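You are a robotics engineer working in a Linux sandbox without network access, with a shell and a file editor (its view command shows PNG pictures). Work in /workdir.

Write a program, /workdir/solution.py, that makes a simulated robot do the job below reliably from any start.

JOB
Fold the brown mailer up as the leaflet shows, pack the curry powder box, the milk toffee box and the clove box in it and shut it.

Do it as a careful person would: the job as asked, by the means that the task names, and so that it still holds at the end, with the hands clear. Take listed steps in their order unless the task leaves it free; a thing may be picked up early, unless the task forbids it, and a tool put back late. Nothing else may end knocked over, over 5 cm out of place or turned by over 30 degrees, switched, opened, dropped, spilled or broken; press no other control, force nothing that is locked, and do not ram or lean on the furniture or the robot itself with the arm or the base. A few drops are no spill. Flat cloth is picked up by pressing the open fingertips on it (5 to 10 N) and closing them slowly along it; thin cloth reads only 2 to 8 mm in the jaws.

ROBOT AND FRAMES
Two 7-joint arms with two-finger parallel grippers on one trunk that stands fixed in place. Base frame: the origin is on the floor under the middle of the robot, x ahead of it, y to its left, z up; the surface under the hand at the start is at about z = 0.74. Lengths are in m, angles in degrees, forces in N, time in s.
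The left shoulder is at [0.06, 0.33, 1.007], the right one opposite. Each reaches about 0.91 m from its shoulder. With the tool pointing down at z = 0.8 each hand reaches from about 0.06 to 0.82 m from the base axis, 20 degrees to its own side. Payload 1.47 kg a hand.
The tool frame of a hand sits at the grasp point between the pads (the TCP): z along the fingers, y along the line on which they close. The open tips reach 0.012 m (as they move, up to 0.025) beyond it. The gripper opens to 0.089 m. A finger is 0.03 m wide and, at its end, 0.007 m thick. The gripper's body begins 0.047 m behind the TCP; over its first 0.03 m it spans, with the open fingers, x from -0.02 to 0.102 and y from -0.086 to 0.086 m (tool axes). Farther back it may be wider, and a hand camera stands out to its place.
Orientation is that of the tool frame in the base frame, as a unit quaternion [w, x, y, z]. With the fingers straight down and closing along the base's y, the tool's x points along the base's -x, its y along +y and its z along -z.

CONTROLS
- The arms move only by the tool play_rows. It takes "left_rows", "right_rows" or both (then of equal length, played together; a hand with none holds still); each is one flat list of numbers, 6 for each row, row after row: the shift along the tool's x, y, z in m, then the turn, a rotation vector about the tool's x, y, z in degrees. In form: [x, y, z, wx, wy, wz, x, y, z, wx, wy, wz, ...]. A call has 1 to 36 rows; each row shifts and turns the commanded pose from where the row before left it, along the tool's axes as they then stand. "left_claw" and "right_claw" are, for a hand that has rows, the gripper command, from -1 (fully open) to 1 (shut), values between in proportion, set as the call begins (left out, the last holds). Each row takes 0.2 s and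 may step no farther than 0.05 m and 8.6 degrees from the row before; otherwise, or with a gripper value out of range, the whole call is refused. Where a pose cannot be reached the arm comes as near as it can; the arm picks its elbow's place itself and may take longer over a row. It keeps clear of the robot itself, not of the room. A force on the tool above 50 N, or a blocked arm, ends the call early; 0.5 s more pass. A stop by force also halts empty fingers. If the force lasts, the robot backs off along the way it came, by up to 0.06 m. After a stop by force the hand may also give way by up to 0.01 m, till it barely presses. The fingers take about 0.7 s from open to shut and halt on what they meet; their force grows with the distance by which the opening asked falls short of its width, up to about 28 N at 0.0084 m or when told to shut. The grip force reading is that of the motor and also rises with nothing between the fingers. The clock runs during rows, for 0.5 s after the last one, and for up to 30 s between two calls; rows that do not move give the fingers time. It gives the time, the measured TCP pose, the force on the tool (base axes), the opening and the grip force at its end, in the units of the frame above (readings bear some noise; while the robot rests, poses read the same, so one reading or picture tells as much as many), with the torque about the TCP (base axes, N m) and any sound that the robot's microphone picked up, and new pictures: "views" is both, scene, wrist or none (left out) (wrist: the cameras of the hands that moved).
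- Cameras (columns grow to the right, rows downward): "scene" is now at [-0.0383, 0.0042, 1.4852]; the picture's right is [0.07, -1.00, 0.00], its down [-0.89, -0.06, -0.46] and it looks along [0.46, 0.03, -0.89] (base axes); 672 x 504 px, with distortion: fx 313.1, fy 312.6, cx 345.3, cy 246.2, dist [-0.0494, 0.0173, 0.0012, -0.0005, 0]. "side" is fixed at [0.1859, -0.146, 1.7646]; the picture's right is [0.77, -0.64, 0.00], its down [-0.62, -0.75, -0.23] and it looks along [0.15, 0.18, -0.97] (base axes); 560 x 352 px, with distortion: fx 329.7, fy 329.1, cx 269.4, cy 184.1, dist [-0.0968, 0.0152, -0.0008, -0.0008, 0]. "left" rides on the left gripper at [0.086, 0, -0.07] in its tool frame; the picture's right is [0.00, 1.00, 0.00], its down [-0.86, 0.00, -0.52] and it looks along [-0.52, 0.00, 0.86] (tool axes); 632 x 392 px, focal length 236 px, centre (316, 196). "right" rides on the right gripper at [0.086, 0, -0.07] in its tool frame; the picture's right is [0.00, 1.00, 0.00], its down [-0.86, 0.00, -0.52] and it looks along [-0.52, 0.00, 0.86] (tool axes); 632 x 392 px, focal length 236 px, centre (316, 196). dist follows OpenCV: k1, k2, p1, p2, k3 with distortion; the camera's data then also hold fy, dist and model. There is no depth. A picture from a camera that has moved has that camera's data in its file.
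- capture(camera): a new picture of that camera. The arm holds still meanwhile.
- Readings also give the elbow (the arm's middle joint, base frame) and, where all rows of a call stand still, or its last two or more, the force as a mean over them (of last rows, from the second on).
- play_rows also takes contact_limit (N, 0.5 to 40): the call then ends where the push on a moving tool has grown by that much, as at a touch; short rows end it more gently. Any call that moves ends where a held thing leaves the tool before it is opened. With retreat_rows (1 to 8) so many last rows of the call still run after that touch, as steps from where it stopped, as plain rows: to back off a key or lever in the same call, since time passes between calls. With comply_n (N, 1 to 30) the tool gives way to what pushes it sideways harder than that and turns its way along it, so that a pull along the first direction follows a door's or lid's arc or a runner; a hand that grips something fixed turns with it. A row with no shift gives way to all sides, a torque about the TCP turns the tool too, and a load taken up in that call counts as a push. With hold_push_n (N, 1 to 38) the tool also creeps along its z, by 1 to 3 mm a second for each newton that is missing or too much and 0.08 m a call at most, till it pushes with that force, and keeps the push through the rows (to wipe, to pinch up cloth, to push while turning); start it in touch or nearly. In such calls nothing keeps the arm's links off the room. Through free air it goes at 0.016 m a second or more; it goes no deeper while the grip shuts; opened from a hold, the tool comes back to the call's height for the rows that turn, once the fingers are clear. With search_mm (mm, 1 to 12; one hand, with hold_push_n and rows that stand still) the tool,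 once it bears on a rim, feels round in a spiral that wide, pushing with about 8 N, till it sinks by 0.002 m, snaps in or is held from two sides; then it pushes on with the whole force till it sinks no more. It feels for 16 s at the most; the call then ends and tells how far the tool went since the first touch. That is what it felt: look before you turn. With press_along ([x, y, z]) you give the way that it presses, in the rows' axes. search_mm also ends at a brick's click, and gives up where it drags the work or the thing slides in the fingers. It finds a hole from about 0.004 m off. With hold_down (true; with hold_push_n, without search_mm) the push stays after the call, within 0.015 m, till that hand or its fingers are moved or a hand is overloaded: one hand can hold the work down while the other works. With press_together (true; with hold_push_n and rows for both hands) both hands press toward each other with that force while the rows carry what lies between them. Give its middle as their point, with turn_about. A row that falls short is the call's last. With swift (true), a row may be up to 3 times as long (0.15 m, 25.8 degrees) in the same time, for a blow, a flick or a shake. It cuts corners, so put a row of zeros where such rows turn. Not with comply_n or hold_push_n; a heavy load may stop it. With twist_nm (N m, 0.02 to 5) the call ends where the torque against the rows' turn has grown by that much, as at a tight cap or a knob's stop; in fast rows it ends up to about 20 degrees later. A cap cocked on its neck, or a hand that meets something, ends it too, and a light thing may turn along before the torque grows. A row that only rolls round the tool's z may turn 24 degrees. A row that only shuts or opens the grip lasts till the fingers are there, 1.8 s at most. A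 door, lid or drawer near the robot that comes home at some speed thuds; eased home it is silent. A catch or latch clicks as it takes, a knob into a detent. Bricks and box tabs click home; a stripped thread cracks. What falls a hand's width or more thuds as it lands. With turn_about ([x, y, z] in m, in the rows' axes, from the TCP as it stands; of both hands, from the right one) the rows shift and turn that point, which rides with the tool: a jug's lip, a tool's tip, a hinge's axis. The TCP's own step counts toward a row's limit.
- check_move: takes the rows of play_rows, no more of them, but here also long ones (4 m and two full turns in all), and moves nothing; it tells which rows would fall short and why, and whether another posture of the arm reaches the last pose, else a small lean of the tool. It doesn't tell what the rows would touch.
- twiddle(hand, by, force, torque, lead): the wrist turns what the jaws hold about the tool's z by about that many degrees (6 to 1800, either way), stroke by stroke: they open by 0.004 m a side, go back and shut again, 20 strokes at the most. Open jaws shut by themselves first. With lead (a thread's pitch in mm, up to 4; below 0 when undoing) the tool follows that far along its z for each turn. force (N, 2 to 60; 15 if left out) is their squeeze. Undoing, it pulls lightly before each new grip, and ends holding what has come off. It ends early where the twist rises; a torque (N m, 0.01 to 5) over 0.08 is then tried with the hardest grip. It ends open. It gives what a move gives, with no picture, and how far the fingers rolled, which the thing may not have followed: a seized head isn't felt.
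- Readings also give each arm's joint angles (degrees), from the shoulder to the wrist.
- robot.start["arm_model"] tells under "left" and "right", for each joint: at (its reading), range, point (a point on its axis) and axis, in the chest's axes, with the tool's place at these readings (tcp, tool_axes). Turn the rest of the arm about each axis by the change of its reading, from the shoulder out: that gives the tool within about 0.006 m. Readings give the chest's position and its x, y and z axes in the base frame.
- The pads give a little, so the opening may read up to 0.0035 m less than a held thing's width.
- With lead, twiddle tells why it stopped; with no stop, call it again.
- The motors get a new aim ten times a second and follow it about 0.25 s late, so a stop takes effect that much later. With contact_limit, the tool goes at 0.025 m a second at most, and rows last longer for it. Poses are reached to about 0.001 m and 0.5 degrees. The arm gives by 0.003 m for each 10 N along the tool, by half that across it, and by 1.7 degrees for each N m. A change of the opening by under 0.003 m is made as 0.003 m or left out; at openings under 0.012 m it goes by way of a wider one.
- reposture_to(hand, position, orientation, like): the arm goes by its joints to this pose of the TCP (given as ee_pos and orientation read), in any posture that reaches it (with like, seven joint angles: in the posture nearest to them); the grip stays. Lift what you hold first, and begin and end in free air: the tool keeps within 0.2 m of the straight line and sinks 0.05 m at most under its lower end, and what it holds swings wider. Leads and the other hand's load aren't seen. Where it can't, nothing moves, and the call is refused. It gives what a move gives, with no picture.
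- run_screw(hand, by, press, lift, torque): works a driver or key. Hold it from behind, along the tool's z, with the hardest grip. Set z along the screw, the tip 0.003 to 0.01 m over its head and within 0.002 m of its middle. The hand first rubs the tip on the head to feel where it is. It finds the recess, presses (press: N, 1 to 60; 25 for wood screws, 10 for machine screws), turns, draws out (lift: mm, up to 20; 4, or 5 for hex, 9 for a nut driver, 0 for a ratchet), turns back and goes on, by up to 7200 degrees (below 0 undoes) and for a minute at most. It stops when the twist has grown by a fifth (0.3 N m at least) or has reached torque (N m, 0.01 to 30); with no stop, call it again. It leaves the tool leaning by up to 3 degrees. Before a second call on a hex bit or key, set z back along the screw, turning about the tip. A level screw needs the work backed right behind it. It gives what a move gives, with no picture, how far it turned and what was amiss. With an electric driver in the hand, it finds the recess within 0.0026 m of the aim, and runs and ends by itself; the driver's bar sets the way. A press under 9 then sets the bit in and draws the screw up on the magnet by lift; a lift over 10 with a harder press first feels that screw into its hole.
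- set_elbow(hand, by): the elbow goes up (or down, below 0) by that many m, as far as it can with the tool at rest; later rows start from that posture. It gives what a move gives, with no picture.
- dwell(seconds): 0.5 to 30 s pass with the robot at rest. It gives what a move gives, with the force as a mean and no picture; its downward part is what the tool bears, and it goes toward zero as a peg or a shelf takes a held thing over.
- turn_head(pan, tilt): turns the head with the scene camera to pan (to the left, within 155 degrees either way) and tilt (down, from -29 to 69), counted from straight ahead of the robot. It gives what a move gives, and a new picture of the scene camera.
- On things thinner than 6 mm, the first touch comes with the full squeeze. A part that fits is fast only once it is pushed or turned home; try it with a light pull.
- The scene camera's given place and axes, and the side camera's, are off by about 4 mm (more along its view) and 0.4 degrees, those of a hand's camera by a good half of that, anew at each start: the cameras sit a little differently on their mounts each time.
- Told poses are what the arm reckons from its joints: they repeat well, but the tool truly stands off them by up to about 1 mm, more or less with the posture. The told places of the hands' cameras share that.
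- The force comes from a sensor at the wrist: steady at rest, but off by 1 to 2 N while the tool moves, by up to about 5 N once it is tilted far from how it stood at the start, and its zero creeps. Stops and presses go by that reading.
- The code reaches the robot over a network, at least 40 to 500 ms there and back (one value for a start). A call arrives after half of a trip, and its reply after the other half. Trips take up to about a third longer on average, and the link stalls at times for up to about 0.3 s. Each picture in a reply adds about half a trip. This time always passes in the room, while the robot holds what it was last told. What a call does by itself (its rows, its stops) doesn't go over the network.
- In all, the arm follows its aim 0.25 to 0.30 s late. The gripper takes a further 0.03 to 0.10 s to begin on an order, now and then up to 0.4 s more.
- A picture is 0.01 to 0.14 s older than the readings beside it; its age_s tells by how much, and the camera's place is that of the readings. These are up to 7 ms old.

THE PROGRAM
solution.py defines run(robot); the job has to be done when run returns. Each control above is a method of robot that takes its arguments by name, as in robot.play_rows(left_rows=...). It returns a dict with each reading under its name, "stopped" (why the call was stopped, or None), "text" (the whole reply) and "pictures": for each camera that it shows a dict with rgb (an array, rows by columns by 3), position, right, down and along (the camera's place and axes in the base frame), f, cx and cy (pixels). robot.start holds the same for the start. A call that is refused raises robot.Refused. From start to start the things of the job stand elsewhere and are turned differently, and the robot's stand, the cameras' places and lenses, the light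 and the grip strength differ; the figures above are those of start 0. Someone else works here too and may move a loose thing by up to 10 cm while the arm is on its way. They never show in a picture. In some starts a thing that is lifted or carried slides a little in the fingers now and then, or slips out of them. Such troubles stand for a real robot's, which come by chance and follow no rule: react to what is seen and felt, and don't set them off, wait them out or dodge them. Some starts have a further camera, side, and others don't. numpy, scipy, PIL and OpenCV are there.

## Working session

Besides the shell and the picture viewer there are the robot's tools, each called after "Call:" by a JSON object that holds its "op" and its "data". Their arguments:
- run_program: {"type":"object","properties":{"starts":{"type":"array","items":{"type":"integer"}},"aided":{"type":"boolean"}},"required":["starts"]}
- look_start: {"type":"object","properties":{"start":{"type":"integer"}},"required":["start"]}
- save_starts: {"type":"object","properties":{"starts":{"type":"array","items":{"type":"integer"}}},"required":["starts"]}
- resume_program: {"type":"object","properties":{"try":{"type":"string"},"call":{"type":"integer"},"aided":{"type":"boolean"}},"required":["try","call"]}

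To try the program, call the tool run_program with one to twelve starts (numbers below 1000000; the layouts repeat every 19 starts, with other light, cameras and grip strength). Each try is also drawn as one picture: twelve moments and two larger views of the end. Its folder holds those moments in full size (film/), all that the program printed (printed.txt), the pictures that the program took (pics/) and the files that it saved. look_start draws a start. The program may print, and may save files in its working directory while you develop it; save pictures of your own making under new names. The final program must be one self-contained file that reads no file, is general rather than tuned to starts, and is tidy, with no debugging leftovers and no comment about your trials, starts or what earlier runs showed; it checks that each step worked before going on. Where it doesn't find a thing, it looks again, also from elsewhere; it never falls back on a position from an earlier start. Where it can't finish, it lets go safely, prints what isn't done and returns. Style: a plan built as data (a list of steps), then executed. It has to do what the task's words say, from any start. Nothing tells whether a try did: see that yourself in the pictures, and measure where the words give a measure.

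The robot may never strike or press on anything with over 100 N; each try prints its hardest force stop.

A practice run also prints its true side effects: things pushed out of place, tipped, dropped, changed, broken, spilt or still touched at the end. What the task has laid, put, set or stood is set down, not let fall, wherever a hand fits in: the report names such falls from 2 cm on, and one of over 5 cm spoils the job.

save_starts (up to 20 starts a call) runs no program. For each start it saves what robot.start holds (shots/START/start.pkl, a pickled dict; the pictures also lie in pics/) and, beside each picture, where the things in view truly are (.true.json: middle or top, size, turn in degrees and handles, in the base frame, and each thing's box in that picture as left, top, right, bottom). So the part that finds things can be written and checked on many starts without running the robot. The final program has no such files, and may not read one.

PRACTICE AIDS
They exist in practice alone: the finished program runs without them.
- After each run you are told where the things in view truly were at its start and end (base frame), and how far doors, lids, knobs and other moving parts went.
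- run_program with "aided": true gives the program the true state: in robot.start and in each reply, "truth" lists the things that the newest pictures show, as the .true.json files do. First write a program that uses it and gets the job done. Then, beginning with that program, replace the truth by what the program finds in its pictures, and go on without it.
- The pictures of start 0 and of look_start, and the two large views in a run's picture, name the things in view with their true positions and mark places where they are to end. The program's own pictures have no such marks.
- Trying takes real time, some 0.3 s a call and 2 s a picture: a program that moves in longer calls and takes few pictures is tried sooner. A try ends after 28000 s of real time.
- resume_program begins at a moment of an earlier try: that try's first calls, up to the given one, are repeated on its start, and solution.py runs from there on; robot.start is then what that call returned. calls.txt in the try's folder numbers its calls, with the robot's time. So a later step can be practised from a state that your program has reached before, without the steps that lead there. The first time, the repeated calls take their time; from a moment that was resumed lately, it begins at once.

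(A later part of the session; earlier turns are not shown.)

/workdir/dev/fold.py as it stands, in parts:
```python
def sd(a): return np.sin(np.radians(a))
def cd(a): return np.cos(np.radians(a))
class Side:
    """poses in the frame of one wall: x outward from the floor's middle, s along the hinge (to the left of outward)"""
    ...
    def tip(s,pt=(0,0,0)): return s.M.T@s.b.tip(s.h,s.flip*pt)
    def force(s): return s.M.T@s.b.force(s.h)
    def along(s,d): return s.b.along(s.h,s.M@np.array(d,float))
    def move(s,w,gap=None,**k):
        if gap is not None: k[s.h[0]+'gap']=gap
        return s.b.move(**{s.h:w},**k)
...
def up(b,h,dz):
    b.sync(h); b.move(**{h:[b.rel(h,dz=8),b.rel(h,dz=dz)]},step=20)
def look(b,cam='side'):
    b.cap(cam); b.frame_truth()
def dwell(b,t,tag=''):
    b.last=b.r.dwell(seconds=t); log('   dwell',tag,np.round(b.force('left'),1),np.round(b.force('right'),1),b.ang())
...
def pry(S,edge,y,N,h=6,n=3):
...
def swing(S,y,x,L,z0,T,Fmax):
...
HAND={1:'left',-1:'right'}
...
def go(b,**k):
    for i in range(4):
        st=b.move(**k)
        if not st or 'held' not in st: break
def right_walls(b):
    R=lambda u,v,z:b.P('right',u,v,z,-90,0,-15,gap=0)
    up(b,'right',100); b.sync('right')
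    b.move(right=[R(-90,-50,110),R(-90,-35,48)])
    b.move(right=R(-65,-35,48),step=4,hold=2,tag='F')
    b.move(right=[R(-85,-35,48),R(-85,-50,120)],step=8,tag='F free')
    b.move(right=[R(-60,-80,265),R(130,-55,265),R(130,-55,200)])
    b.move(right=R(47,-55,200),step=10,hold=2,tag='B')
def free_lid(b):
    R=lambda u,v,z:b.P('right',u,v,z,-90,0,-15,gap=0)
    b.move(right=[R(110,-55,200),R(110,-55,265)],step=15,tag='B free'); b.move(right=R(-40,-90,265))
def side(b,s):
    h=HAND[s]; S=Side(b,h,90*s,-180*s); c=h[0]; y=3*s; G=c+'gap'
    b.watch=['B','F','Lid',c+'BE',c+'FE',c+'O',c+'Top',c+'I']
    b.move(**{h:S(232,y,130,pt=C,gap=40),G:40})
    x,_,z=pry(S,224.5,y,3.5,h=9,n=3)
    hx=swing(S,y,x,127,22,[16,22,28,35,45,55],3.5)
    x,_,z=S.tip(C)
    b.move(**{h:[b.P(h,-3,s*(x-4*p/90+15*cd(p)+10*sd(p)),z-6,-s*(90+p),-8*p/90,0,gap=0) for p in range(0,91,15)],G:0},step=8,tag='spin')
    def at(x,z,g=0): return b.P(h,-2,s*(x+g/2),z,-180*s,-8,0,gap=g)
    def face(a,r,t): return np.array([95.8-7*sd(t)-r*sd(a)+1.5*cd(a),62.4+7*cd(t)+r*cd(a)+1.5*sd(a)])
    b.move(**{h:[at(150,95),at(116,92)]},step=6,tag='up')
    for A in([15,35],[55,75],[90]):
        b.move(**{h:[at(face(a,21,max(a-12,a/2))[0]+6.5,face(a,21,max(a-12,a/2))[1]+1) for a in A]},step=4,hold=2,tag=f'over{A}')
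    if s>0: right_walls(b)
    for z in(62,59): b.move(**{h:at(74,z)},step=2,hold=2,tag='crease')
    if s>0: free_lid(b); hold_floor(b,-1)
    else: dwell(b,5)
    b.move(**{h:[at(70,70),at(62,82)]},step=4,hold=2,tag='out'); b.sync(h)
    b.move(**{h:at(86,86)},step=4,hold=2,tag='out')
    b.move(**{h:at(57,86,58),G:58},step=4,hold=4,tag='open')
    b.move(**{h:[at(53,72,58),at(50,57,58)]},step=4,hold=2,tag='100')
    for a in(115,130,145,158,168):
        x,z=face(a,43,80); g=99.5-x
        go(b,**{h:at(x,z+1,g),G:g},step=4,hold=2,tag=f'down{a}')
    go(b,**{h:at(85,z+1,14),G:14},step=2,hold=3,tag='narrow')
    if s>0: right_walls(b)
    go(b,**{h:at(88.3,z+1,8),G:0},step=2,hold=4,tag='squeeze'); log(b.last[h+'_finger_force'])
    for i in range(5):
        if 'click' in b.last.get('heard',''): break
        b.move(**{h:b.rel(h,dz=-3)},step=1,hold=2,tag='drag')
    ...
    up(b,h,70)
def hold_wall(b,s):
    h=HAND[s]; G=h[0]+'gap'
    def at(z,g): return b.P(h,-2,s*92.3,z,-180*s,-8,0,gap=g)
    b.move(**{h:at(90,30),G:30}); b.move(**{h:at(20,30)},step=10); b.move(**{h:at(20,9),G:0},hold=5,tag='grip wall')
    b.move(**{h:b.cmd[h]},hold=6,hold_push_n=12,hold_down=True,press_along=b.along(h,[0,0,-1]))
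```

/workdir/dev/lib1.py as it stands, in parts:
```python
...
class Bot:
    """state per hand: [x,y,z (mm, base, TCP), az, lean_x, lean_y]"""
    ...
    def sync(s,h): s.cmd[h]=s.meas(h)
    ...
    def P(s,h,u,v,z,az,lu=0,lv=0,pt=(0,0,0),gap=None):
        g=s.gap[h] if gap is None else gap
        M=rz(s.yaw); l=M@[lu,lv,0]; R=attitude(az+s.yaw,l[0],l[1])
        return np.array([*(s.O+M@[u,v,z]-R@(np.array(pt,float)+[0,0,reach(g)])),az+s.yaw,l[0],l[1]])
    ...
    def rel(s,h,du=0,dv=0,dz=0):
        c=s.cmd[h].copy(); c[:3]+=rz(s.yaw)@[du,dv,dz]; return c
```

```bash
cd /workdir; cat dev/e14.py; echo ------; cat dev/e15.py; echo ------; cat tools/b.sh tools/l.sh tools/s.sh; echo; cat tools/clear.py; echo -----; cat tools/geo.py tools/pic.py tools/top.py tools/mont.py; echo; ls runs | tail -5; bash tools/s.sh 170 | tail -90
```

```text
def resume(robot,l,r):
    b=Bot(robot); b.cmd['left'][3]=l; b.cmd['right'][3]=r; b.sync('left'); b.sync('right'); look(b); return b
def run(robot):
    b=resume(robot,-180,-90); s=1
    h=HAND[s]; c=h[0]; b.watch=['B','F',c+'BE',c+'FE',c+'O',c+'Top',c+'I']
    def at(x,z,g=0): return b.P(h,-2,s*(x+g/2),z,-180*s,-8,0,gap=g)
    def face(a,r,t): return np.array([95.8-7*sd(t)-r*sd(a)+1.5*cd(a),62.4+7*cd(t)+r*cd(a)+1.5*sd(a)])
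    dwell(b,4)
    b.move(**{h:[at(68,70),at(62,84)]},step=4,hold=2,tag='out'); b.sync(h)
    b.move(**{h:at(88,92)},step=4,hold=2,tag='out')
    b.move(**{h:at(59,92,58),c+'gap':58},step=4,hold=4,tag='open')
    for a in(70,85):
        x,z=face(a,44,60); b.move(**{h:at(x+6.5,z+2,58)},step=5,hold=2,tag=f'over{a}')
    b.move(**{h:at(50,57,58)},step=4,hold=2,tag='100')
    def go(w,**k):
        for i in range(3):
            st=b.move(**{h:w},**k)
            if not st or 'held' not in st: break
    for a in(115,130,145,158,168):
        x,z=face(a,43,70); g=99.5-x
        go(at(x,z+1,g),step=4,hold=2,tag=f'down{a}',lgap=g)
    go(at(85,z,14),step=2,hold=3,tag='narrow',lgap=14)
    go(at(87,z-4,12),step=2,hold=3,tag='slide',lgap=12)
    go(at(88.3,z-6,10),step=2,hold=3,tag='slide',lgap=10)
    go(at(88.3,z-9,10),step=2,hold=3,tag='slide')
    go(at(89.3,z-9,8),step=2,hold=3,tag='squeeze',lgap=0); log(b.last[h+'_finger_force'])
    for i in range(2): b.move(**{h:b.rel(h,dz=-3)},step=1,hold=2,tag='drag')
    b.move(**{c+'gap':24},hold=4,tag='open'); b.cap('left')
------
def resume(robot,l,r):
    b=Bot(robot); b.cmd['left'][3]=l; b.cmd['right'][3]=r; b.sync('left'); b.sync('right'); look(b); return b
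def run(robot):
    b=resume(robot,-180,-90); s=1
    h=HAND[s]; c=h[0]; b.watch=['B','F','Lid',c+'BE',c+'FE',c+'O',c+'Top',c+'I']
    def at(x,z,g=0): return b.P(h,-2,s*(x+g/2),z,-180*s,-8,0,gap=g)
    R=lambda *a,**k:b.P('right',*a,**k)
    up(b,'right',100)
    b.move(right=[R(-90,-70,110,-90,0,-15),R(-90,-60,45,-90,0,-15)])
    b.move(right=R(-65,-60,45,-90,0,-15),step=4,hold=2,tag='F')
    b.move(right=[R(-85,-60,45,-90,0,-15),R(-85,-80,120,-90,0,-15)],step=8,tag='F free')
    b.move(right=[R(-40,-130,260,-90,0,-15),R(130,-100,260,-90,0,-15),R(130,-55,260,-90,0,-15),R(130,-55,200,-90,0,-15)])
    b.move(right=R(48,-55,200,-90,0,-15),step=8,hold=2,tag='B')
    def go(w,**k):
        for i in range(3):
            st=b.move(**{h:w},**k)
            if not st or 'held' not in st: break
    go(at(88.3,23,8),step=2,hold=4,tag='squeeze',lgap=0); log(b.last[h+'_finger_force'])
    for i in range(5): b.move(**{h:b.rel(h,dz=-3)},step=1,hold=2,tag='drag')
    b.move(**{c+'gap':24},hold=4,tag='open'); b.cap('left')
    b.move(**{h:b.P(h,-2,92.3,85,-180,-8,0)},step=10)
    b.move(**{h:b.P(h,-2,90,80,-180,-8,0,gap=0),c+'gap':0},hold=3)
    b.move(**{h:b.P(h,-2,90,60,-180,-8,0,gap=0)},step=3,contact_limit=3,tag='touch')
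    for N in(12,22,32):
        b.move(**{h:b.cmd[h]},hold=10,hold_push_n=N,press_along=b.along(h,[0,0,-1]),tag=f'press{N}')
    b.move(right=R(130,-55,200,-90,0,-15),step=8,hold=2,tag='B free')
    up(b,h,60); dwell(b,3); b.cap('left')
------
cd /workdir; cat dev/lib1.py "$@" > solution.py; python3 -m py_compile solution.py
cd /workdir; R=$(ls -d runs/* | tail -1); echo $R; cat $R/log.txt | cut -c1-${1:-220}
cd /workdir; sh tools/l.sh 400 | sed "s/([lr] [^)]*)//; s/J\[[^]]*\]//; s/, 'SND.*\]}/}/; s/  */ /g; s/\[ /[/g" | grep -v '^[0-9]* [lr] tip.*[^}]$' | cut -c1-${1:-170}

import numpy as np,cv2
from scipy.spatial.transform import Rotation as Rot
def rz(a): return Rot.from_euler('z',a,degrees=True).as_matrix()
def attitude(az,lu,lv): return Rot.from_rotvec([-lv,lu,0],degrees=True).as_matrix()@rz(az)@np.diag([1.,-1,-1])
def reach(g): return 25.6-55+np.sqrt(55**2-(g/2-9)**2)
def sd(a): return np.sin(np.radians(a))
def cd(a): return np.cos(np.radians(a))
def hand(g):
    "boxes (name,x0,x1,y0,y1,h0,h1), h up from the tips"
    r=reach(g); B=[]
    for s in(-1,1):
        for n,x,a,b,h0,h1 in(('tip',15,0,6.5,0,10),('fing',15,0,12,10,44),('l1',15,0,25,44,55),('l2',15,0,49-g*.08,55,r+50)):
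            y=sorted((s*(g/2+a),s*(g/2+b))); B.append((n,-x,x,*y,h0,h1))
    B+=[('body',-20,20,-50-g*.3,50+g*.3,r+47,r+80),('body2',-37,37,-50,50,r+80,r+150),('dark',-60,-37,-18,18,r+82,r+120),
        ('cam',68,104,-21,21,r+50,r+90),('brk',20,70,-12,12,r+62,r+100),('wrist',-42,42,-42,42,r+150,r+290)]
    return B
def poly(P,st=3):
    P=np.array(P,np.float32); lo,hi=P.min(0),P.max(0)
    G=[(x,y) for x in np.arange(lo[0],hi[0],st) for y in np.arange(lo[1],hi[1],st) if cv2.pointPolygonTest(P,(float(x),float(y)),False)>=0]
    for a,b in zip(P,np.roll(P,1,0)): G+=list(np.linspace(a,b,int(np.linalg.norm(a-b)/2)+2))
    return np.array(G)
WING=poly([(2,0),(5,10),(10,20),(18,30),(30,40),(50,50),(84,50),(102,0)]); EAR=poly([(2,0),(2,50),(43,50),(56,27),(58,0)])
def mailer(B=85,F=85,Lid=0,T=0,W=(0,0),BE=(0,0),FE=(0,0),sides=(0,0)):
    o={}
    def panel(O,A,Bv,P): return O+P[:,:1]*A+P[:,1:]*Bv
    V=np.array([0,1.,0]); dirn=lambda t,e=1:np.array([e*cd(t),0,sd(t)])
    R=lambda a,w:poly([(0,-w),(a,-w),(a,w),(0,w)])
    Ob=np.array([56.5,0,1.5]); Of=np.array([-56.5,0,1.5]); Ol=Ob+60.9*dirn(B); Ot=Ol+109.6*dirn(B+Lid)
    o['B']=panel(Ob,dirn(B),V,R(60.9,92)); o['F']=panel(Of,dirn(F,-1),V,R(60.5,92))
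    o['Lid']=panel(Ol,dirn(B+Lid),V,R(109.6,84)); o['T']=panel(Ot,dirn(B+Lid+T),V,poly([(0,-78),(40,-78),(50,-72),(54,-60),(54,60),(50,72),(40,78),(0,78)]))
        c='lr'[i]
        o[c+'W']=panel(Ol+84.4*s*V,dirn(B+Lid),s*V*cd(W[i])+dirn(B+Lid+90)*sd(W[i]),WING)
        o[c+'BE']=panel(Ob+92.4*s*V,dirn(B),s*V*cd(BE[i])+dirn(B+90)*sd(BE[i]),EAR)
        o[c+'FE']=panel(Of+92.4*s*V,dirn(F,-1),s*V*cd(FE[i])+dirn(F+90,-1)*sd(FE[i]),EAR)
        if sides[i]:
            for n,v in(('O',95.8),('I',88.8)): o[c+n]=panel(np.array([0,s*v,1.5]),np.array([0,0,1.]),np.array([1.,0,0]),R(62,56))
    o['table']=panel(np.array([0,0,1.5]),np.array([1.,0,0]),V,np.array([(x,y) for x in range(-300,300,8) for y in range(-400,400,8)],float))
    return o
def clear(tip,R,g,M,skip=()):
    out=[]
    for k,P in M.items():
        Q=(P-tip)@R*[1,1,-1]
        for n,*b in hand(g):
            if (k,n) in skip or k in skip: continue
            b=np.array(b).reshape(3,2); d=np.maximum(b[:,0]-Q,Q-b[:,1])
            out.append((round(float((np.linalg.norm(np.maximum(d,0),axis=1)+np.minimum(d.max(1),0)).min())-1.5,1),k,n))
    return sorted(out)
-----
import json,glob,numpy as np,collections
acc=collections.defaultdict(list)
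def truth(s):
    seen={}
    for f in glob.glob(f'shots/{s}/pics/*.true.json'):
        for t in json.load(open(f))['things']:
            seen[t['name']]=t
    return seen
if __name__=='__main__':
  names=collections.Counter()
  for s in range(19):
    seen=truth(s)
    names.update(seen.keys())
    m=seen['brown mailer']; c=np.array(m['centre']); 
    ax=[np.array(t['axis']) for n,t in seen.items() if 'back wall' in n]
    a=np.radians(m['yaw'])
    X=np.array([np.cos(a),np.sin(a),0]); Y=np.array([-np.sin(a),np.cos(a),0])
    print(s,m['centre'],m['yaw']+90,[ (n[:5],seen[n]['centre'][:2],seen[n]['yaw']) for n in('curry powder box','milk toffee box','clove box') if n in seen])
    for n,t in seen.items():
        if 'mailer' in n and 'pivot' in t:
            f=lambda p:[(np.array(p)-c)@X,(np.array(p)-c)@Y]
            acc[n].append(f(t['centre'])+f(t['pivot'])+(f(t['handles'][0]) if 'handles' in t else [0,0])+[np.array(t['axis'])@X,np.array(t['axis'])@Y]+t['shut_open'])
  for n in sorted(acc): 
    a=np.array(acc[n]); print(f'{n:32s}',len(a),np.round(a.mean(0)[:6]*1000,1),np.round(a.mean(0)[6:],2))
  print(names)
import json,cv2,numpy as np,sys
sys.path.insert(0,'tools')
from top import proj
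def load(f):
    d=json.load(open(f.replace('.png','.json'))); p={k:(np.array(v) if isinstance(v,list) else v) for k,v in d.items()}
    p['rgb']=cv2.imread(f)[...,::-1].copy(); return p
def rect(p,c,yaw,u0,u1,v0,v1,s,z=0.7429):
    U,V=np.meshgrid(np.arange(u1,u0,-s),np.arange(v1,v0,-s),indexing='ij'); a=np.radians(yaw)
    X=np.stack([c[0]+(U*np.cos(a)-V*np.sin(a))/1000,c[1]+(U*np.sin(a)+V*np.cos(a))/1000,U*0+z],-1)
    q=proj(p,X).astype(np.float32)
    return cv2.remap(p['rgb'][...,::-1].copy(),q[...,0],q[...,1],cv2.INTER_CUBIC)
import pickle,numpy as np,cv2,sys
sys.path.insert(0,'tools')
from mont import mont
from geo import truth
def proj(p,X):
    d=X-p['position']; z=d@p['along']; x=d@p['right']/z; y=d@p['down']/z
    if 'dist' in p:
        k1,k2,p1,p2,k3=p['dist']; r=x*x+y*y; g=1+k1*r+k2*r*r+k3*r**3
        x,y=x*g+2*p1*x*y+p2*(r+2*x*x),y*g+p1*(r+2*y*y)+2*p2*x*y
    return np.stack([p['f']*x+p['cx'],p.get('fy',p['f'])*y+p['cy']],-1)
def top(p,x0=0.1,x1=0.85,y0=-0.35,y1=0.7,s=0.0025,z=0.742):
    X,Y=np.meshgrid(np.arange(x1,x0,-s),np.arange(y1,y0,-s),indexing='ij')
    q=proj(p,np.stack([X,Y,X*0+z],-1)).astype(np.float32)
    return cv2.remap(p['rgb'][...,::-1].copy(),q[...,0],q[...,1],cv2.INTER_CUBIC)
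if __name__=='__main__':
    ims=[];L=[]
    for s in range(19):
        d=pickle.load(open(f'shots/{s}/start.pkl','rb')); im=top(d['pictures']['scene'])
        for x in(0.2,0.4,0.6,0.8): cv2.line(im,(0,int((0.85-x)/.0025)),(12,int((0.85-x)/.0025)),(0,0,255),2)
        for y in(-0.2,0,0.2,0.4,0.6): cv2.line(im,(int((0.7-y)/.0025),288),(int((0.7-y)/.0025),300),(0,0,255) if y else(0,255,0),2)
        m=truth(s)['brown mailer']
        ims.append(im);L.append(f"{s} {m['centre'][:2]} {m['yaw']+90:.0f}")
    cv2.imwrite('pics/a.png',mont(ims[:12],4,L[:12])); cv2.imwrite('pics/b.png',mont(ims[12:],4,L[12:]))
import sys,cv2,numpy as np
def mont(ims,cols,labels=None):
    h=max(i.shape[0] for i in ims); w=max(i.shape[1] for i in ims)
    rows=(len(ims)+cols-1)//cols
    M=np.zeros((rows*h,cols*w,3),np.uint8)
    for k,i in enumerate(ims):
        i=i.copy()
        if labels: cv2.putText(i,str(labels[k]),(4,16),0,0.55,(0,255,255),2)
        M[k//cols*h:k//cols*h+i.shape[0],k%cols*w:k%cols*w+i.shape[1]]=i
    return M
if __name__=='__main__':
    out=sys.argv[1]; cols=int(sys.argv[2]); sc=float(sys.argv[3])
    fs=sys.argv[4:]
    ims=[cv2.resize(cv2.imread(f),None,fx=sc,fy=sc,interpolation=cv2.INTER_AREA if sc<1 else cv2.INTER_CUBIC) for f in fs]
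    cv2.imwrite(out,mont(ims,cols,[f.split('/')[-1][:-4] for f in fs]))

029_start9
030_start9
031_start9
032_start9
033_start9
17 arc45 l tip[-2.1 202.5 72.8] F[-0.7 1.8 0.2] B=76 F=82 lBE=78 lI=10 lO=34 lTop=11 | [1 0 1] 0 0
18 arc55 l tip[-2.8 185.5 87.8] F[-0.3 1.6 0.1] B=76 F=82 lBE=78 lI=9 lO=45 lTop=10 | [1 0 1] 0 0
hinge 98.19893418678328
19 spin l tip[-3.1 176.5 81.5] F[-0.2 1.2 -0.1] gap0.0 B=76 F=82 lBE=78 lFE=83 lI=7 lO=51 lTop=8 | [1 0 1] 0 0
20 up l tip[-2.1 115.3 91.2] F[0.5 1.3 0.5] B=76 F=81 lBE=87 lFE=88 lI=5 lO=83 lTop=6 | [1 0 1] 0 0
21 over[15, 35] l tip[-1.5 88.8 88.4] F[0.4 2.8 1.5] B=76 F=81 lBE=100 lFE=106 lI=12 lO=93 lTop=16 | [1 0 1] 0 0
22 over[55, 75] l tip[-1.5 75.5 74.8] F[0.7 1.6 4. ] B=76 F=80 lBE=100 lFE=102 lI=13 lO=92 lTop=55 | [1 0 1] 0 0
23 over[90] l tip[-1.5 73.9 68.7] F[-0.3 2.1 5.8] B=77 F=80 lBE=102 lFE=99 lI=20 lO=92 lTop=66 | [1 0 1] 0 0
26 F r tip[-64.9 -34.6 48.3] F[-1.5 -1.4 0.2] B=77 F=91 lBE=101 lFE=90 lI=16 lO=90 lTop=72 Lid=4 | [5 0 1] 3 0
27 F free r tip[-85.2 -49.4 120.3] F[-0.6 -0.9 -0.3] B=77 F=87 lBE=101 lFE=90 lI=16 lO=90 lTop=73 Lid=4 | [5 0 1] 3 0
29 B r tip[47. -54.7 199.8] F[0.4 -1.1 0.2] B=91 F=86 lBE=90 lFE=90 lI=13 lO=90 lTop=77 Lid=6 | [-1 -1 1] -1 0
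30 crease l tip[-1.7 72.9 62.9] F[-0.3 0.4 3.5] B=91 F=86 lBE=90 lFE=90 lI=13 lO=90 lTop=88 Lid=6 | [-1 -1 1] -1 0
31 crease l tip[-1.8 73.4 60.2] F[-0.5 0.4 4. ] B=91 F=86 lBE=90 lFE=90 lI=13 lO=90 lTop=97 Lid=6 | [-1 -1 1] -1 0
32 B free r tip[111.3 -54. 264.2] F[-0.2 -0.8 -0.5] B=87 F=86 lBE=90 lFE=90 lI=13 lO=90 lTop=97 Lid=5 | [-1 -1 1] -1 0
38 hold r tip[-3.9 -40.9 5.5] F[-0.3 -1.3 0.3] TOUCH B=86 F=86 lBE=90 lFE=90 lI=12 lO=90 lTop=96 | [-1 -1 1] -1 0
40 out l tip[-1.7 62.1 81.9] F[-0.2 0.7 0.4] B=85 F=85 lBE=88 lFE=88 lI=9 lO=78 lTop=75 | [0 0 1] -1 0
41 out l tip[-3. 86.3 85.9] F[-0. 0.6 0.4] B=84 F=85 lBE=84 lFE=85 lI=10 lO=62 lTop=78 | [0 1 1] -1 0
42 open l tip[-2.7 85.9 85.9] F[-0.2 0.9 0.1] gap58.1 B=83 F=84 lBE=82 lFE=83 lI=6 lO=53 lTop=61 | [0 1 1] -1 0
43 100 l tip[-1.9 79.9 60.7] F[-2.7 3.6 11. ] B=83 F=84 lBE=80 lFE=83 lI=12 lO=48 lTop=100 | [0 1 1] -1 0
44 down115 l tip[-1.7 73.8 47.3] F[2.2 1.9 5.5] gap52.1 HELD B=84 F=85 lBE=112 lFE=111 lI=14 lO=68 lTop=94 | [0 1 1] -1 0
45 down115 l tip[-1.6 74. 47.9] F[0.4 1.9 3.9] gap52.1 B=84 F=85 lBE=111 lFE=109 lI=14 lO=68 lTop=94 | [0 1 1] -1 0
46 down130 l tip[-0.3 76.1 40.3] F[1.3 -0.9 6.6] gap48.3 B=84 F=85 lBE=100 lFE=98 lI=16 lO=65 lTop=92 | [0 1 1] -1 0
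47 down145 l tip[1.2 80.1 34.5] F[3.8 -3.3 11.3] ERR[3 -1 4 0 -1 0] gap41.4 B=85 F=85 lBE=84 lFE=84 lI=20 lO=57 lTop=91 | [0 1 1] -1 0
48 down158 l tip[-1.5 84.9 26.4] F[4.3 -3.8 12.2] gap36.5 B=86 F=86 lBE=83 lFE=83 lI=18 lO=51 lTop=94 | [0 3 1] 0 0
49 down168 l tip[-1.6 86.7 25.8] F[-0.1 -7.3 18.6] gap36.5 B=86 F=86 lBE=83 lFE=83 lI=18 lO=49 lTop=95 | [0 3 1] 0 0
50 narrow l tip[-1.8 94.2 24. ] F[1.7 -3.7 18.9] gap36.5 B=87 F=87 lBE=82 lFE=82 lI=18 lO=42 lTop=99 | [0 4 1] 0 0
53 F r tip[-64.9 -35.4 47.6] F[-2.8 -1.5 0.3] B=88 F=92 lBE=84 lFE=88 lI=18 lO=41 lTop=101 | [3 5 1] 3 0
54 F free r tip[-84.7 -49.8 119.6] F[-0.2 -1.2 0.2] B=88 F=88 lBE=85 lFE=85 lI=18 lO=40 lTop=101 Lid=4 | [3 5 1] 3 0
56 B r tip[47.6 -54.7 199.9] F[0.7 -1. 0.1] B=88 F=88 lBE=85 lFE=85 lI=17 lO=40 lTop=101 Lid=13 | [3 5 1] 3 0
57 squeeze l tip[-2.7 94.1 22.8] F[1.2 4.6 16.8] gap35.7 B=88 F=88 lBE=89 lFE=89 lI=17 lO=40 lTop=101 Lid=12 | [2 3 1] 2 0
8.8
58 drag l tip[-3.1 92.7 23.4] F[-3.4 7.4 24.1] HELD B=92 F=87 lBE=87 lFE=90 lI=16 lO=39 lTop=103 Lid=7 | [0 2 1] 1 0
59 drag l tip[-2.1 92.3 23.1] F[-5.4 1.8 13.5] B=92 F=87 lBE=88 lFE=91 lI=15 lO=39 lTop=104 Lid=6 | [0 1 1] 1 0
60 drag l tip[-1.4 92.3 23.1] F[-10.9 0.8 30.3] ERR[1 0 6 0 -1 0] B=92 F=87 lBE=88 lFE=92 lI=15 lO=39 lTop=104 Lid=7 | [1 1 1] 1 0
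61 drag l tip[2.4 92.1 23.7] F[-4.1 -0.2 9.8] stopped in row 10 (left hand): the force on the tool passed its limit at 53 N (the readings are from after the B=92 F=86 lBE
62 drag l tip[2.5 92.3 23.4] F[-4.7 0.1 14.5] B=92 F=86 lBE=88 lFE=88 lI=15 lO=38 lTop=104 Lid=7 | [4 0 1] 0 0
63 open l tip[2. 92.3 24. ] F[-0.3 0.6 1.6] gap30.8 B=92 F=86 lBE=88 lFE=86 lI=14 lO=37 lTop=105 Lid=6 | [3 0 2] 0 0
66 touch l tip[-2. 90.6 61.6] F[-0.4 0.7 1. ] TOUCH B=90 F=84 lBE=86 lFE=83 lI=8 lO=48 lTop=71 Lid=5 | [11 -13 8] 1 7
67 seat l tip[0.9 88.5 34.9] F[-1.2 1.6 14.2] B=91 F=92 lBE=90 lFE=90 lI=12 lO=30 lTop=95 Lid=6 | [-2 -18 1] -1 0
68 B free r tip[110.2 -55. 265.4] F[-0.3 -0.8 0.1] B=92 F=92 lBE=90 lFE=90 lI=12 lO=30 lTop=95 Lid=5 | [-2 -18 1] -1 0
 >> 72 side B=83 F=85 lBE=80 lFE=83 lI=5 lW=-1 lO=47 lTop=49 Lid=5 T=1 | [4 -28 18] 4 6
 frame [399.5 163.6 740. ] 3.7
75 grip wall l tip[-2.2 91.7 20.6] F[-0.4 0.1 0.5] gap3.0 B=82 F=84 lBE=88 lFE=89 lI=6 lO=33 lTop=50 Lid=5 | [0 -2 2] -1 0
 >> 77 side B=83 F=85 lBE=89 lFE=89 lI=6 lW=-1 lO=34 lTop=50 Lid=5 rFE=81 T=1 | [3 -2 2] -1 0
 frame [402.5 162.1 740. ] 3.1
81 table r tip[-2.3 -249.7 -0.5] F[-0.3 -1.1 0.8] TOUCH B=84 F=86 rI=0 rO=0 rTop=1 | [0 0 2] 0 0
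83 edge r tip[-4.4 -242.7 0.1] F[-0.3 -1.6 0.3] TOUCH B=84 F=86 rI=0 rO=0 rTop=1 | [0 0 2] 0 0
84 press r tip[-4.6 -242.5 -0.2] F[-0.1 -3.2 0.5] B=84 F=86 rI=0 rO=0 rTop=1 | [0 0 2] 0 0
85 walk r tip[-1.4 -241.4 4.7] F[0.2 -3.3 0.6] B=84 F=86 rI=1 rO=3 rTop=2 | [1 1 2] 0 0
86 walk r tip[-4.2 -239.8 4. ] F[-0.1 -4.9 0.4] B=84 F=86 rI=3 rO=5 rTop=4 | [1 1 1] 0 0
87 walk r tip[-1.7 -237.6 4.9] F[0.2 -1.9 0. ] B=84 F=86 rI=4 rO=6 rTop=5 | [3 2 2] 1 0
88 level r tip[-3.6 -236.5 0.7] F[0.6 -4.1 0.5] B=84 F=86 rI=5 rO=7 rTop=5 | [2 2 2] 0 0
hinge 97.8965167497285
89 arc16 r tip[-2.4 -233.6 14.6] F[-0.3 -1.8 -0.2] B=84 F=86 rI=6 rO=10 rTop=7 | [2 2 2] 1 0
90 arc22 r tip[-2.6 -228.6 27.7] F[-0.3 -1.8 0.1] B=84 F=86 rI=8 rO=14 rTop=9 | [2 2 2] 1 0
91 arc28 r tip[-2.9 -223. 40.2] F[-0.2 -2.3 -0.2] B=84 F=87 rI=9 rO=18 rTop=10 | [2 2 2] 1 0
92 arc35 r tip[-3. -214.6 54.3] F[0. -1.6 -0.4] B=84 F=87 rI=9 rO=26 rTop=10 | [2 2 2] 1 0
93 arc45 r tip[-2.7 -200.5 72.5] F[-0.5 -1.8 -0.3] B=84 F=87 rI=9 rO=36 rTop=10 | [2 2 2] 1 0
94 arc55 r tip[-3. -183.4 88. ] F[-0. -1.6 -0.3] F=87 rI=9 rO=46 rTop=10 | [3 2 2] 1 0
hinge 97.8965167497285
95 spin r tip[-3.3 -173. 81.5] F[-0.8 -2.3 0.4] gap0.0 F=87 rI=7 rO=52 rTop=8 | [3 2 2] 1 0
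96 up r tip[-2.4 -114.4 91.3] F[-0.8 -1.6 0.3] rBE=88 rFE=89 rI=5 rO=83 rTop=6 | [3 2 2] 1 0
97 over[15, 35] r tip[-1.7 -89.5 88.1] F[-1. -3.7 1.1] rBE=90 rFE=90 rI=12 rO=90 rTop=19 | [3 2 2] 1 0
98 over[55, 75] r tip[-1.3 -76. 74.6] F[-0.8 -3.5 2.8] rBE=90 rFE=90 rI=11 rO=90 rTop=58 | [3 2 1] 1 0
99 over[90] r tip[-1. -73.5 68.9] F[0.5 -1.8 3.3] rBE=90 rFE=90 rI=11 rO=90 rTop=73 | [3 2 1] 1 0
100 crease r tip[-1. -72.9 62.9] F[0.9 -1. 4.4] rBE=90 rFE=90 rI=9 rO=90 rTop=90 | [3 2 1] 1 0
101 crease r tip[-1.3 -72.4 60.9] F[0. -2.1 6.1] rBE=90 rFE=90 rI=11 rO=90 rTop=94 | [3 2 1] 1 0
 dwell [-0.5 0.9 11.2] [0.2 -1.7 5.8] lBE=91 lFE=91 lI=5 lO=35 lTop=49 rBE=90 rFE=90 rI=11 rO=90 rTop=95 | [3 2 1] 1 0
102 out r tip[-3.5 -63.6 78. ] F[0. -1.3 0.7] ERR[-1 -1 -4 0 0 1] rBE=89 rFE=89 rI=4 rO=86 rTop=73 | [3 2 1] 1 0
103 out r tip[-1.4 -86.1 86.1] F[-0. -1.2 0.4] rBE=86 rFE=87 rI=4 rO=70 rTop=72 | [3 2 1] 1 0
104 open r tip[-2.1 -86.1 86. ] F[-0.2 -1.2 0.7] gap58.1 rBE=88 rFE=89 rI=3 rO=83 rTop=72 | [3 2 1] 1 0
105 100 r tip[-1.6 -78.5 57.7] F[-0.2 -1.1 2.3] rBE=91 rFE=89 rI=11 rO=86 rTop=92 | [3 2 1] 1 0
106 down115 r tip[-1.8 -74.6 48.1] F[-0.2 -1.1 2.6] gap50.2 rBE=94 rFE=89 rI=25 rO=88 rTop=89 | [3 2 1] 1 0
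107 down130 r tip[-1.2 -76.6 38.9] F[-0.3 -0. 2.6] gap44.5 rBE=90 rFE=90 rI=27 rO=90 rTop=98 | [3 2 1] 1 0
108 down145 r tip[-2. -81.1 30.4] F[0.5 0.9 1.6] gap36.9 rBE=90 rFE=90 rI=43 rO=90 rTop=99 | [3 2 1] 1 0
109 down158 r tip[-1.5 -85.1 25.6] F[-0.7 0.6 1.8] gap28.1 rBE=90 rFE=90 rI=57 rO=90 rTop=99 | [3 2 1] 1 0
110 down168 r tip[-1.4 -85.9 25.5] F[-0.2 3.2 3.2] ERR[1 3 3 0 0 -1] gap22.4 rBE=89 rFE=90 rI=62 rO=89 rTop=98 | [3 2 1] 1 0
111 narrow r tip[-1.4 -88.7 25.8] F[-0.1 6.2 5.2] ERR[0 3 3 0 0 -1] gap20.9 rBE=89 rFE=89 rI=70 rO=89 rTop=92 | [2 0 1] 1 0
112 squeeze r tip[-1.5 -89. 25.9] F[-0.4 8. 10.3] ERR[0 3 3 0 0 -1] gap19.8 rBE=89 rFE=89 rI=77 rO=89 rTop=88 | [2 0 1] 1 0
24.3
113 drag r tip[-1.5 -89.3 26. ] F[-1. 8.8 18.5] ERR[0 3 6 0 0 0] rBE=89 rFE=89 rI=79 rO=89 rTop=87 | [2 0 1] 1 0
114 drag r tip[-1.3 -89.6 25.9] F[-5.4 6.2 33.9] ERR[0 3 9 0 0 0] rBE=89 rFE=89 rI=80 rO=89 rTop=85 | [2 -1 1] 1 0
115 drag r tip[-0.4 -89.2 19.2] F[-3.8 9.4 40.8] ERR[1 3 6 0 0 -1] rBE=89 rFE=89 rI=83 rO=89 rTop=84 | [2 -1 1] 1 0
116 drag r tip[-2.1 -95.2 8.7] F[0.2 -1.4 0.1] stopped in row 5 (right hand): the force on the tool passed its limit at 50 N (the readings are from after the rBE=90 rFE=9
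117 drag r tip[-1.4 -93.9 8.5] F[-0.3 -2.2 0.2] rBE=90 rFE=90 rI=109 rO=90 rTop=71 | [2 -1 4] 0 1
118 open r tip[-1.5 -93.7 8.5] F[-0.5 -1.1 -0.3] gap24.3 rBE=90 rFE=90 rI=101 rO=90 rTop=79 | [2 -1 2] 1 0
121 touch r tip[-2.1 -90.5 66.2] F[-0.4 -1.1 0.7] TOUCH {'heard': 'click, click'} rBE=90 rFE=90 rI=98 rO=90 rTop=81 | [2 -1 2] 1 0
122 seat r tip[-1.6 -89. 63.9] F[-5.9 -6.5 21.3] rBE=90 rFE=90 rI=86 rO=90 rTop=94 | [3 0 1] 1 0
 >> 124 side B=87 F=89 lBE=90 lFE=90 lI=4 lO=36 lTop=48 rI=86 rO=90 rTop=93 | [3 0 2] 1 0
 frame [405.8 161.8 740. ] 4.1
```

View /workdir/runs/033_start9/film.png

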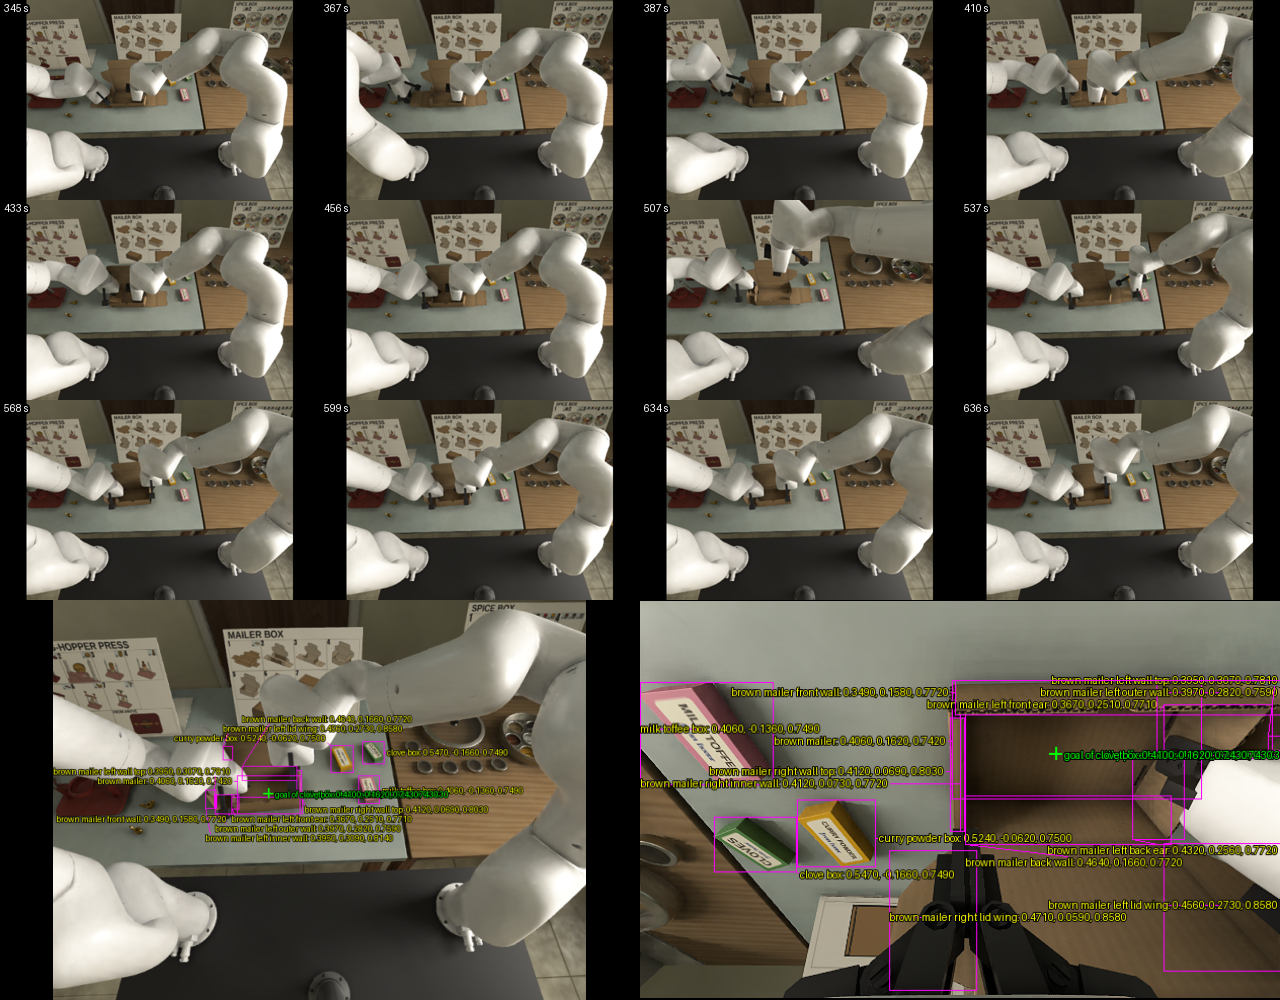

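```bash
cd /workdir; for r in 030 031 032; do echo == $r; head -3 runs/${r}_start9/calls.txt | cut -c1-100; cat runs/${r}_start9/log.txt | sed "s/([lr] [^)]*)//; s/J\[[^]]*\]//; s/, 'SND.*\]}/}/; s/  */ /g; s/\[ /[/g" | grep -v '^[0-9]* [lr] tip.*[^}]$' | sed 's/lBE=[0-9]* lFE=[0-9]* //' | cut -c1-130 | tail -24; done
```

```text
== 030
1 2.9 s play_rows
2 8.5 s play_rows
3 9.7 s play_rows
 dwell [0.5 1.4 7.6] [-1.5 -2.6 24.1] B=81 F=81 lI=37 lO=92 lTop=75 rBE=76 rFE=82 | [0 0 1] 0 0
2 out l tip[-3.1 61.8 80.6] F[-0.4 0.9 0.3] ERR[-1 0 -3 0 0 0] B=81 F=81 lI=23 lO=85 lTop=56 | [0 0 1] 0 0
3 out l tip[-2.4 88.8 91.2] F[-0.3 0.9 -0.1] B=81 F=81 lI=22 lO=68 lTop=52 | [0 0 1] 0 0
4 open l tip[-2.1 88.3 91.5] F[-0. 0.5 0.1] gap58.1 B=81 F=81 lI=22 lO=80 lTop=53 | [0 0 1] 0 0
5 over70 l tip[-2.4 84.7 84.1] F[0.4 0.6 0.8] B=81 F=81 lI=24 lO=80 lTop=60 | [0 0 1] 0 0
6 over85 l tip[-2.2 82. 72.7] F[0.4 0.4 0.5] B=81 F=81 lI=27 lO=80 lTop=68 | [0 0 1] 0 0
7 100 l tip[-1.6 78.9 56.8] F[0. 0.1 2.7] B=81 F=81 lI=40 lO=83 lTop=70 | [0 0 1] 0 0
8 down115 l tip[-2.4 74.8 49.2] F[0.3 0.6 1.4] gap51.3 B=81 F=81 lI=39 lO=88 lTop=76 | [0 0 1] 0 0
9 down130 l tip[-1.7 77.5 39. ] F[0.4 -0.4 2.5] gap44.5 B=81 F=81 lI=52 lO=89 lTop=77 | [0 0 1] 0 0
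10 down145 l tip[-2.1 81.3 31.3] F[0.2 -0.7 2. ] gap36.5 B=82 F=82 lI=67 lO=88 lTop=76 | [1 0 1] 0 0
11 down158 l tip[-2.1 85.6 26.4] F[0.5 -1.4 1.8] gap27.7 B=82 F=82 lI=81 lO=89 lTop=76 | [1 0 1] 0 0
12 down168 l tip[-2.5 89.1 23.8] F[0.4 -2. 1.8] gap21.3 B=82 F=82 lI=92 lO=89 lTop=75 | [1 0 1] 0 0
13 narrow l tip[-2.3 89.6 23.1] F[0.5 -5.9 2.2] gap15.2 stopped in row 5 (left hand): the held thing left the tool; the commanded 
14 narrow l tip[-2.3 90.1 23.2] F[1. -3.8 -0.5] gap14.8 B=82 F=82 lI=99 lO=89 lTop=73 | [1 0 1] 0 0
15 slide l tip[-1.7 90.2 21.7] F[-1.7 -8.3 8.1] ERR[1 -3 3 0 0 1] gap14.1 B=82 F=82 lI=102 lO=89 lTop=72 | [1 0 1] 0 0
16 slide l tip[-1.6 94.3 16.4] F[-0.3 -9.2 7.9] gap10.3 stopped in row 6 (left hand): the held thing left the tool; the commanded 
17 slide l tip[-1.6 94.2 16.4] F[1.4 -0. -0.8] gap10.3 B=82 F=82 lI=109 lO=90 lTop=69 | [1 3 1] 0 0
18 slide l tip[-1.2 94.1 14.9] F[0.2 0.6 3.2] B=82 F=82 lI=109 lO=90 lTop=69 | [1 3 1] 0 0
19 squeeze l tip[-1.3 94.8 14.8] F[0. 1.9 3.6] gap9.1 B=82 F=82 lI=111 lO=90 lTop=69 | [1 3 1] 0 0
22.6
20 drag l tip[-1.3 94.7 14.7] F[-6.7 7.5 17.4] ERR[1 1 4 0 0 0] B=82 F=82 lI=111 lO=90 lTop=69 | [1 3 1] 0 0
21 drag l tip[0.2 94.3 10.1] F[-7.5 12.6 27.7] B=82 F=82 lI=109 lO=90 lTop=71 | [1 2 1] 0 0
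22 open l tip[-0.2 94.3 10.1] F[-0.1 0.3 0.3] gap24.3 B=83 F=83 lI=109 lO=90 lTop=70 | [1 2 1] 0 0
 >> 23 left B=83 F=83 lI=109 lO=90 lTop=70 rBE=76 rFE=82 | [1 2 1] 0 0
== 031
1 2.9 s play_rows
2 8.5 s play_rows
3 9.7 s play_rows
left_ee_pos: [0.3899, 0.2846, 0.8312]
left_orientation: [0.062, -0.009, 0.998, -0.001]
left_contact_force: [-10.9, 2.5, 31.7]
left_mean force: [-11.02, 2.53, 31.42]
left_moment: [0.04, 0.66, -0.02]
left_finger_gap: 0.0
left_finger_force: 22.0
left_joint angles: [68.8, -34.1, -66.5, 157.6, -51.3, 41.9, -133.8]
left_elbow: [0.052, 0.485, 1.2609]
right_ee_pos: [0.3902, 0.1513, 0.769]
right_orientation: [-0.118, 0.704, -0.699, -0.044]
right_contact_force: [-0.6, -0.7, 24.8]
right_mean force: [-0.71, -0.69, 24.86]
right_still pressing with: 25
right_moment: [-0.07, -0.08, -0.03]
right_finger_gap: 0.0
right_finger_force: 21.8
right_joint angles: [42.9, 31.6, 12.0, 115.3, -8.8, 19.8, 149.9]
right_elbow: [0.197, -0.188, 1.23]
left joints allow a turn about the tool's z of: [50.0, -360.0]
chest position: [-0.0009, -0.0003, 1.007]
chest axes: [[1.0, 0.0, 0.001], [0.0, 1.0, 0.0003], [-0.001, -0.0003, 1.0]]
head pan, tilt: [-1.7, 59.8]
 >> 10 left B=83 F=83 lI=67 lO=57 lTop=43 rBE=76 rFE=82 | [0 0 1] 0 0
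== 032
1 2.9 s play_rows
2 8.5 s play_rows
3 9.7 s play_rows
 >> 1 side B=82 F=82 lI=99 lO=89 lTop=73 rBE=76 rFE=82 | [396 193 1] 1 0
 frame [395.6 193. 740. ] 1.0
4 F r tip[-64.8 -59.8 45.2] F[-1.2 -1.4 0.5] B=82 F=89 lI=101 lO=89 lTop=72 | [5 3 2] 3 0
5 F free r tip[-85.1 -80. 121.2] F[-0.2 -0.8 0.3] B=82 F=89 lI=101 lO=89 lTop=72 Lid=4 | [1 3 2] 0 0
7 B r tip[48.1 -54.1 200. ] F[-0.1 -1.1 -0. ] B=91 F=87 lI=101 lO=89 lTop=72 Lid=6 | [-1 2 2] -1 0
8 squeeze l tip[-2.2 92.4 22.8] F[-0.6 0.2 0.5] gap9.1 B=91 F=87 lI=111 lO=90 lTop=69 Lid=6 | [0 0 2] 0 0
28.0
9 drag l tip[-1. 92.2 22.8] F[-2.7 1.3 9.2] B=91 F=87 lI=111 lO=90 lTop=69 Lid=7 | [2 0 2] 0 0
10 drag l tip[-0.4 91.9 22.7] F[-8.3 4.2 26.4] ERR[2 0 6 0 0 0] B=91 F=87 lI=110 lO=90 lTop=70 Lid=8 | [2 0 1] 0 0
11 drag l tip[1.8 91.8 15.8] F[-6.5 4. 33.1] ERR[3 0 2 0 -1 0] B=91 F=87 lI=109 lO=90 lTop=71 Lid=8 | [2 0 1] 0 0
12 drag l tip[1.9 91.7 12.4] F[1. 1.7 33.8] ERR[4 0 1 0 0 0] B=91 F=87 lI=104 lO=90 lTop=76 Lid=8 | [2 0 2] 0 0
13 drag l tip[1.1 91.7 8.4] F[5.6 0.7 33.5] {'heard': 'click, click'} B=91 F=87 lI=100 lO=90 lTop=80 Lid=8 | [2 0 2] 0 0
14 open l tip[1.2 91.6 8.5] F[-0.2 0.1 0.4] gap24.3 B=91 F=88 lI=100 lO=90 lTop=79 Lid=6 | [0 0 1] -1 0
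 >> 15 left B=91 F=88 lI=100 lO=90 lTop=79 Lid=6 | [0 0 1] -1 0
18 touch l tip[-1.3 89.7 66.7] F[-0.1 -0.2 1.2] TOUCH B=91 F=88 lI=100 lO=90 lTop=79 Lid=5 | [-2 -1 1] -2 0
19 press12 l tip[-1.5 89.1 66. ] F[-2.1 0.2 11.5] B=91 F=88 lI=100 lO=90 lTop=79 Lid=5 | [-2 -1 1] -2 0
20 press22 l tip[-1. 88.4 64.8] F[-5.5 0.3 21. ] B=91 F=88 lI=89 lO=90 lTop=91 Lid=5 | [-2 -1 1] -2 0
21 press32 l tip[-0.8 88.1 64.3] F[-9.3 0.7 31.3] B=91 F=88 lI=86 lO=90 lTop=94 Lid=5 | [-2 -1 1] -2 0
22 B free r tip[130.1 -54.6 199.8] F[-0.2 -1.1 0. ] B=91 F=88 lI=86 lO=90 lTop=94 Lid=5 | [-1 -1 1] -2 0
 dwell [-0.5 0.5 0.1] [-0.4 -1.2 0.2] B=91 F=88 lI=86 lO=90 lTop=93 Lid=5 | [-2 1 1] -2 0
 >> 24 left B=91 F=88 lI=86 lO=90 lTop=93 Lid=5 | [-2 1 1] -2 0
```

```bash
cd /workdir; python3 - <<'E'
s=open('dev/fold.py').read()
i=s.index('def right_walls'); j=s.index('def hold_wall')
new='''def right_walls(b):
    L=lambda u,v,z:b.P('left',u,v,z,-180,0,8,gap=0)
    b.watch=['B','F','Lid']
    b.move(left=[L(-100,120,150),L(-100,50,110),L(-100,50,48)],lgap=0)
    b.move(left=L(-71.5,50,48),step=4,hold=4,tag='F')
    b.move(left=[L(-90,50,48),L(-100,60,120)],step=8,tag='F free')
    b.move(left=[L(-80,70,265),L(140,50,265),L(140,50,200)])
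    b.move(left=L(55,50,200),step=10,hold=4,tag='B')
    b.move(left=L(100,50,200),step=5); b.move(left=[L(120,50,265),L(0,200,265)],tag='B free')
def side(b,s):
    h=HAND[s]; S=Side(b,h,90*s,-180*s); c=h[0]; y=3*s; G=c+'gap'
    b.watch=['B','F',c+'BE',c+'FE',c+'O',c+'Top',c+'I']
    b.move(**{h:S(232,y,130,pt=C,gap=40),G:40})
    x,_,z=pry(S,224.5,y,3.5,h=9,n=3)
    hx=swing(S,y,x,127,22,[(16,22),(28,35),(45,55)],3.5)
    x,_,z=S.tip(C)
    b.move(**{h:[b.P(h,-3,s*(x-4*p/90+15*cd(p)+10*sd(p)),z-6,-s*(90+p),-8*p/90,0,gap=0) for p in range(0,91,15)],G:0},step=8,tag='spin')
    def at(x,z,g=0): return b.P(h,-2,s*(x+g/2),z,-180*s,-8,0,gap=g)
    def face(a,r,t): return np.array([95.8-7*sd(t)-r*sd(a)+1.5*cd(a),62.4+7*cd(t)+r*cd(a)+1.5*sd(a)])
    b.move(**{h:[at(150,95),at(116,92)]},step=6,tag='up')
    for A in([15,35,55,75],[90]):
        b.move(**{h:[at(face(a,21,max(a-12,a/2))[0]+6.5,face(a,21,max(a-12,a/2))[1]+1) for a in A]},step=4,hold=2,tag=f'over{A}')
    dwell(b,3)
    roll(b,s)
def roll(b,s):
    h=HAND[s]; c=h[0]; G=c+'gap'
    b.watch=['B','F',c+'BE',c+'FE',c+'O',c+'Top',c+'I']
    def at(x,z,g=0): return b.P(h,-2,s*(x+g/2),z,-180*s,-8,0,gap=g)
    def face(a,r,t): return np.array([95.8-7*sd(t)-r*sd(a)+1.5*cd(a),62.4+7*cd(t)+r*cd(a)+1.5*sd(a)])
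    b.move(**{h:[at(70,72),at(60,76)]},step=4,hold=2,tag='out')
    for g in(14,25,36,47,56): b.move(**{h:at(60-g*.08,76,g),G:g},step=8,tag='open')
    b.move(**{h:[at(53,66,56),at(50,57,56)]},step=4,hold=2,tag='100')
    for a,r in((115,43),(130,45),(143,49),(153,52),(160,52)):
        x,z=face(a,r,88); g=99.5-x
        go(b,**{h:at(x,z+1,g),G:g},step=4,hold=2,tag=f'down{a}')
    z+=1
    for g in(23,17,11,0,0,0):
        z+=np.clip((b.force(h)[2]+1)*.4,0,3)
        go(b,**{h:at(98-max(g,10),z,max(g,10)),G:g},step=2,hold=3,tag=f'narrow{g}')
        if b.last[h+'_finger_gap']<.0102: break
    for i in range(3):
        if 'click' in b.last.get('heard',''): break
        b.move(**{h:b.rel(h,dz=-2)},step=1,hold=2,tag='drag')
    b.move(**{G:24},hold=4,tag='open'); b.sync(h)
    b.move(**{h:at(80.3,85,24)},step=10)
    b.move(**{h:at(91,80),G:0},hold=3)
    b.move(**{h:at(91,60)},step=3,contact_limit=3,tag='touch')
    b.move(**{h:b.cmd[h]},hold=12,hold_push_n=24,press_along=b.along(h,[0,0,-1]),tag='seat')
    up(b,h,70)
'''
open('dev/fold.py','w').write(s[:i]+new+s[j:])
E
cat > dev/e13.py <<'E'
def resume(robot,l,r):
    b=Bot(robot); b.cmd['left'][3]=l; b.cmd['right'][3]=r; b.sync('left'); b.sync('right'); look(b); return b
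def run(robot):
    b=resume(robot,-135,-90)
    right_walls(b); side(b,1); up(b,'right',120); b.move(right=b.P('right',-40,-200,265,90)); look(b); hold_wall(b,1); look(b); side(b,-1); look(b)
E
sh tools/b.sh dev/fold.py dev/e13.py
```

```text
(no output)
```

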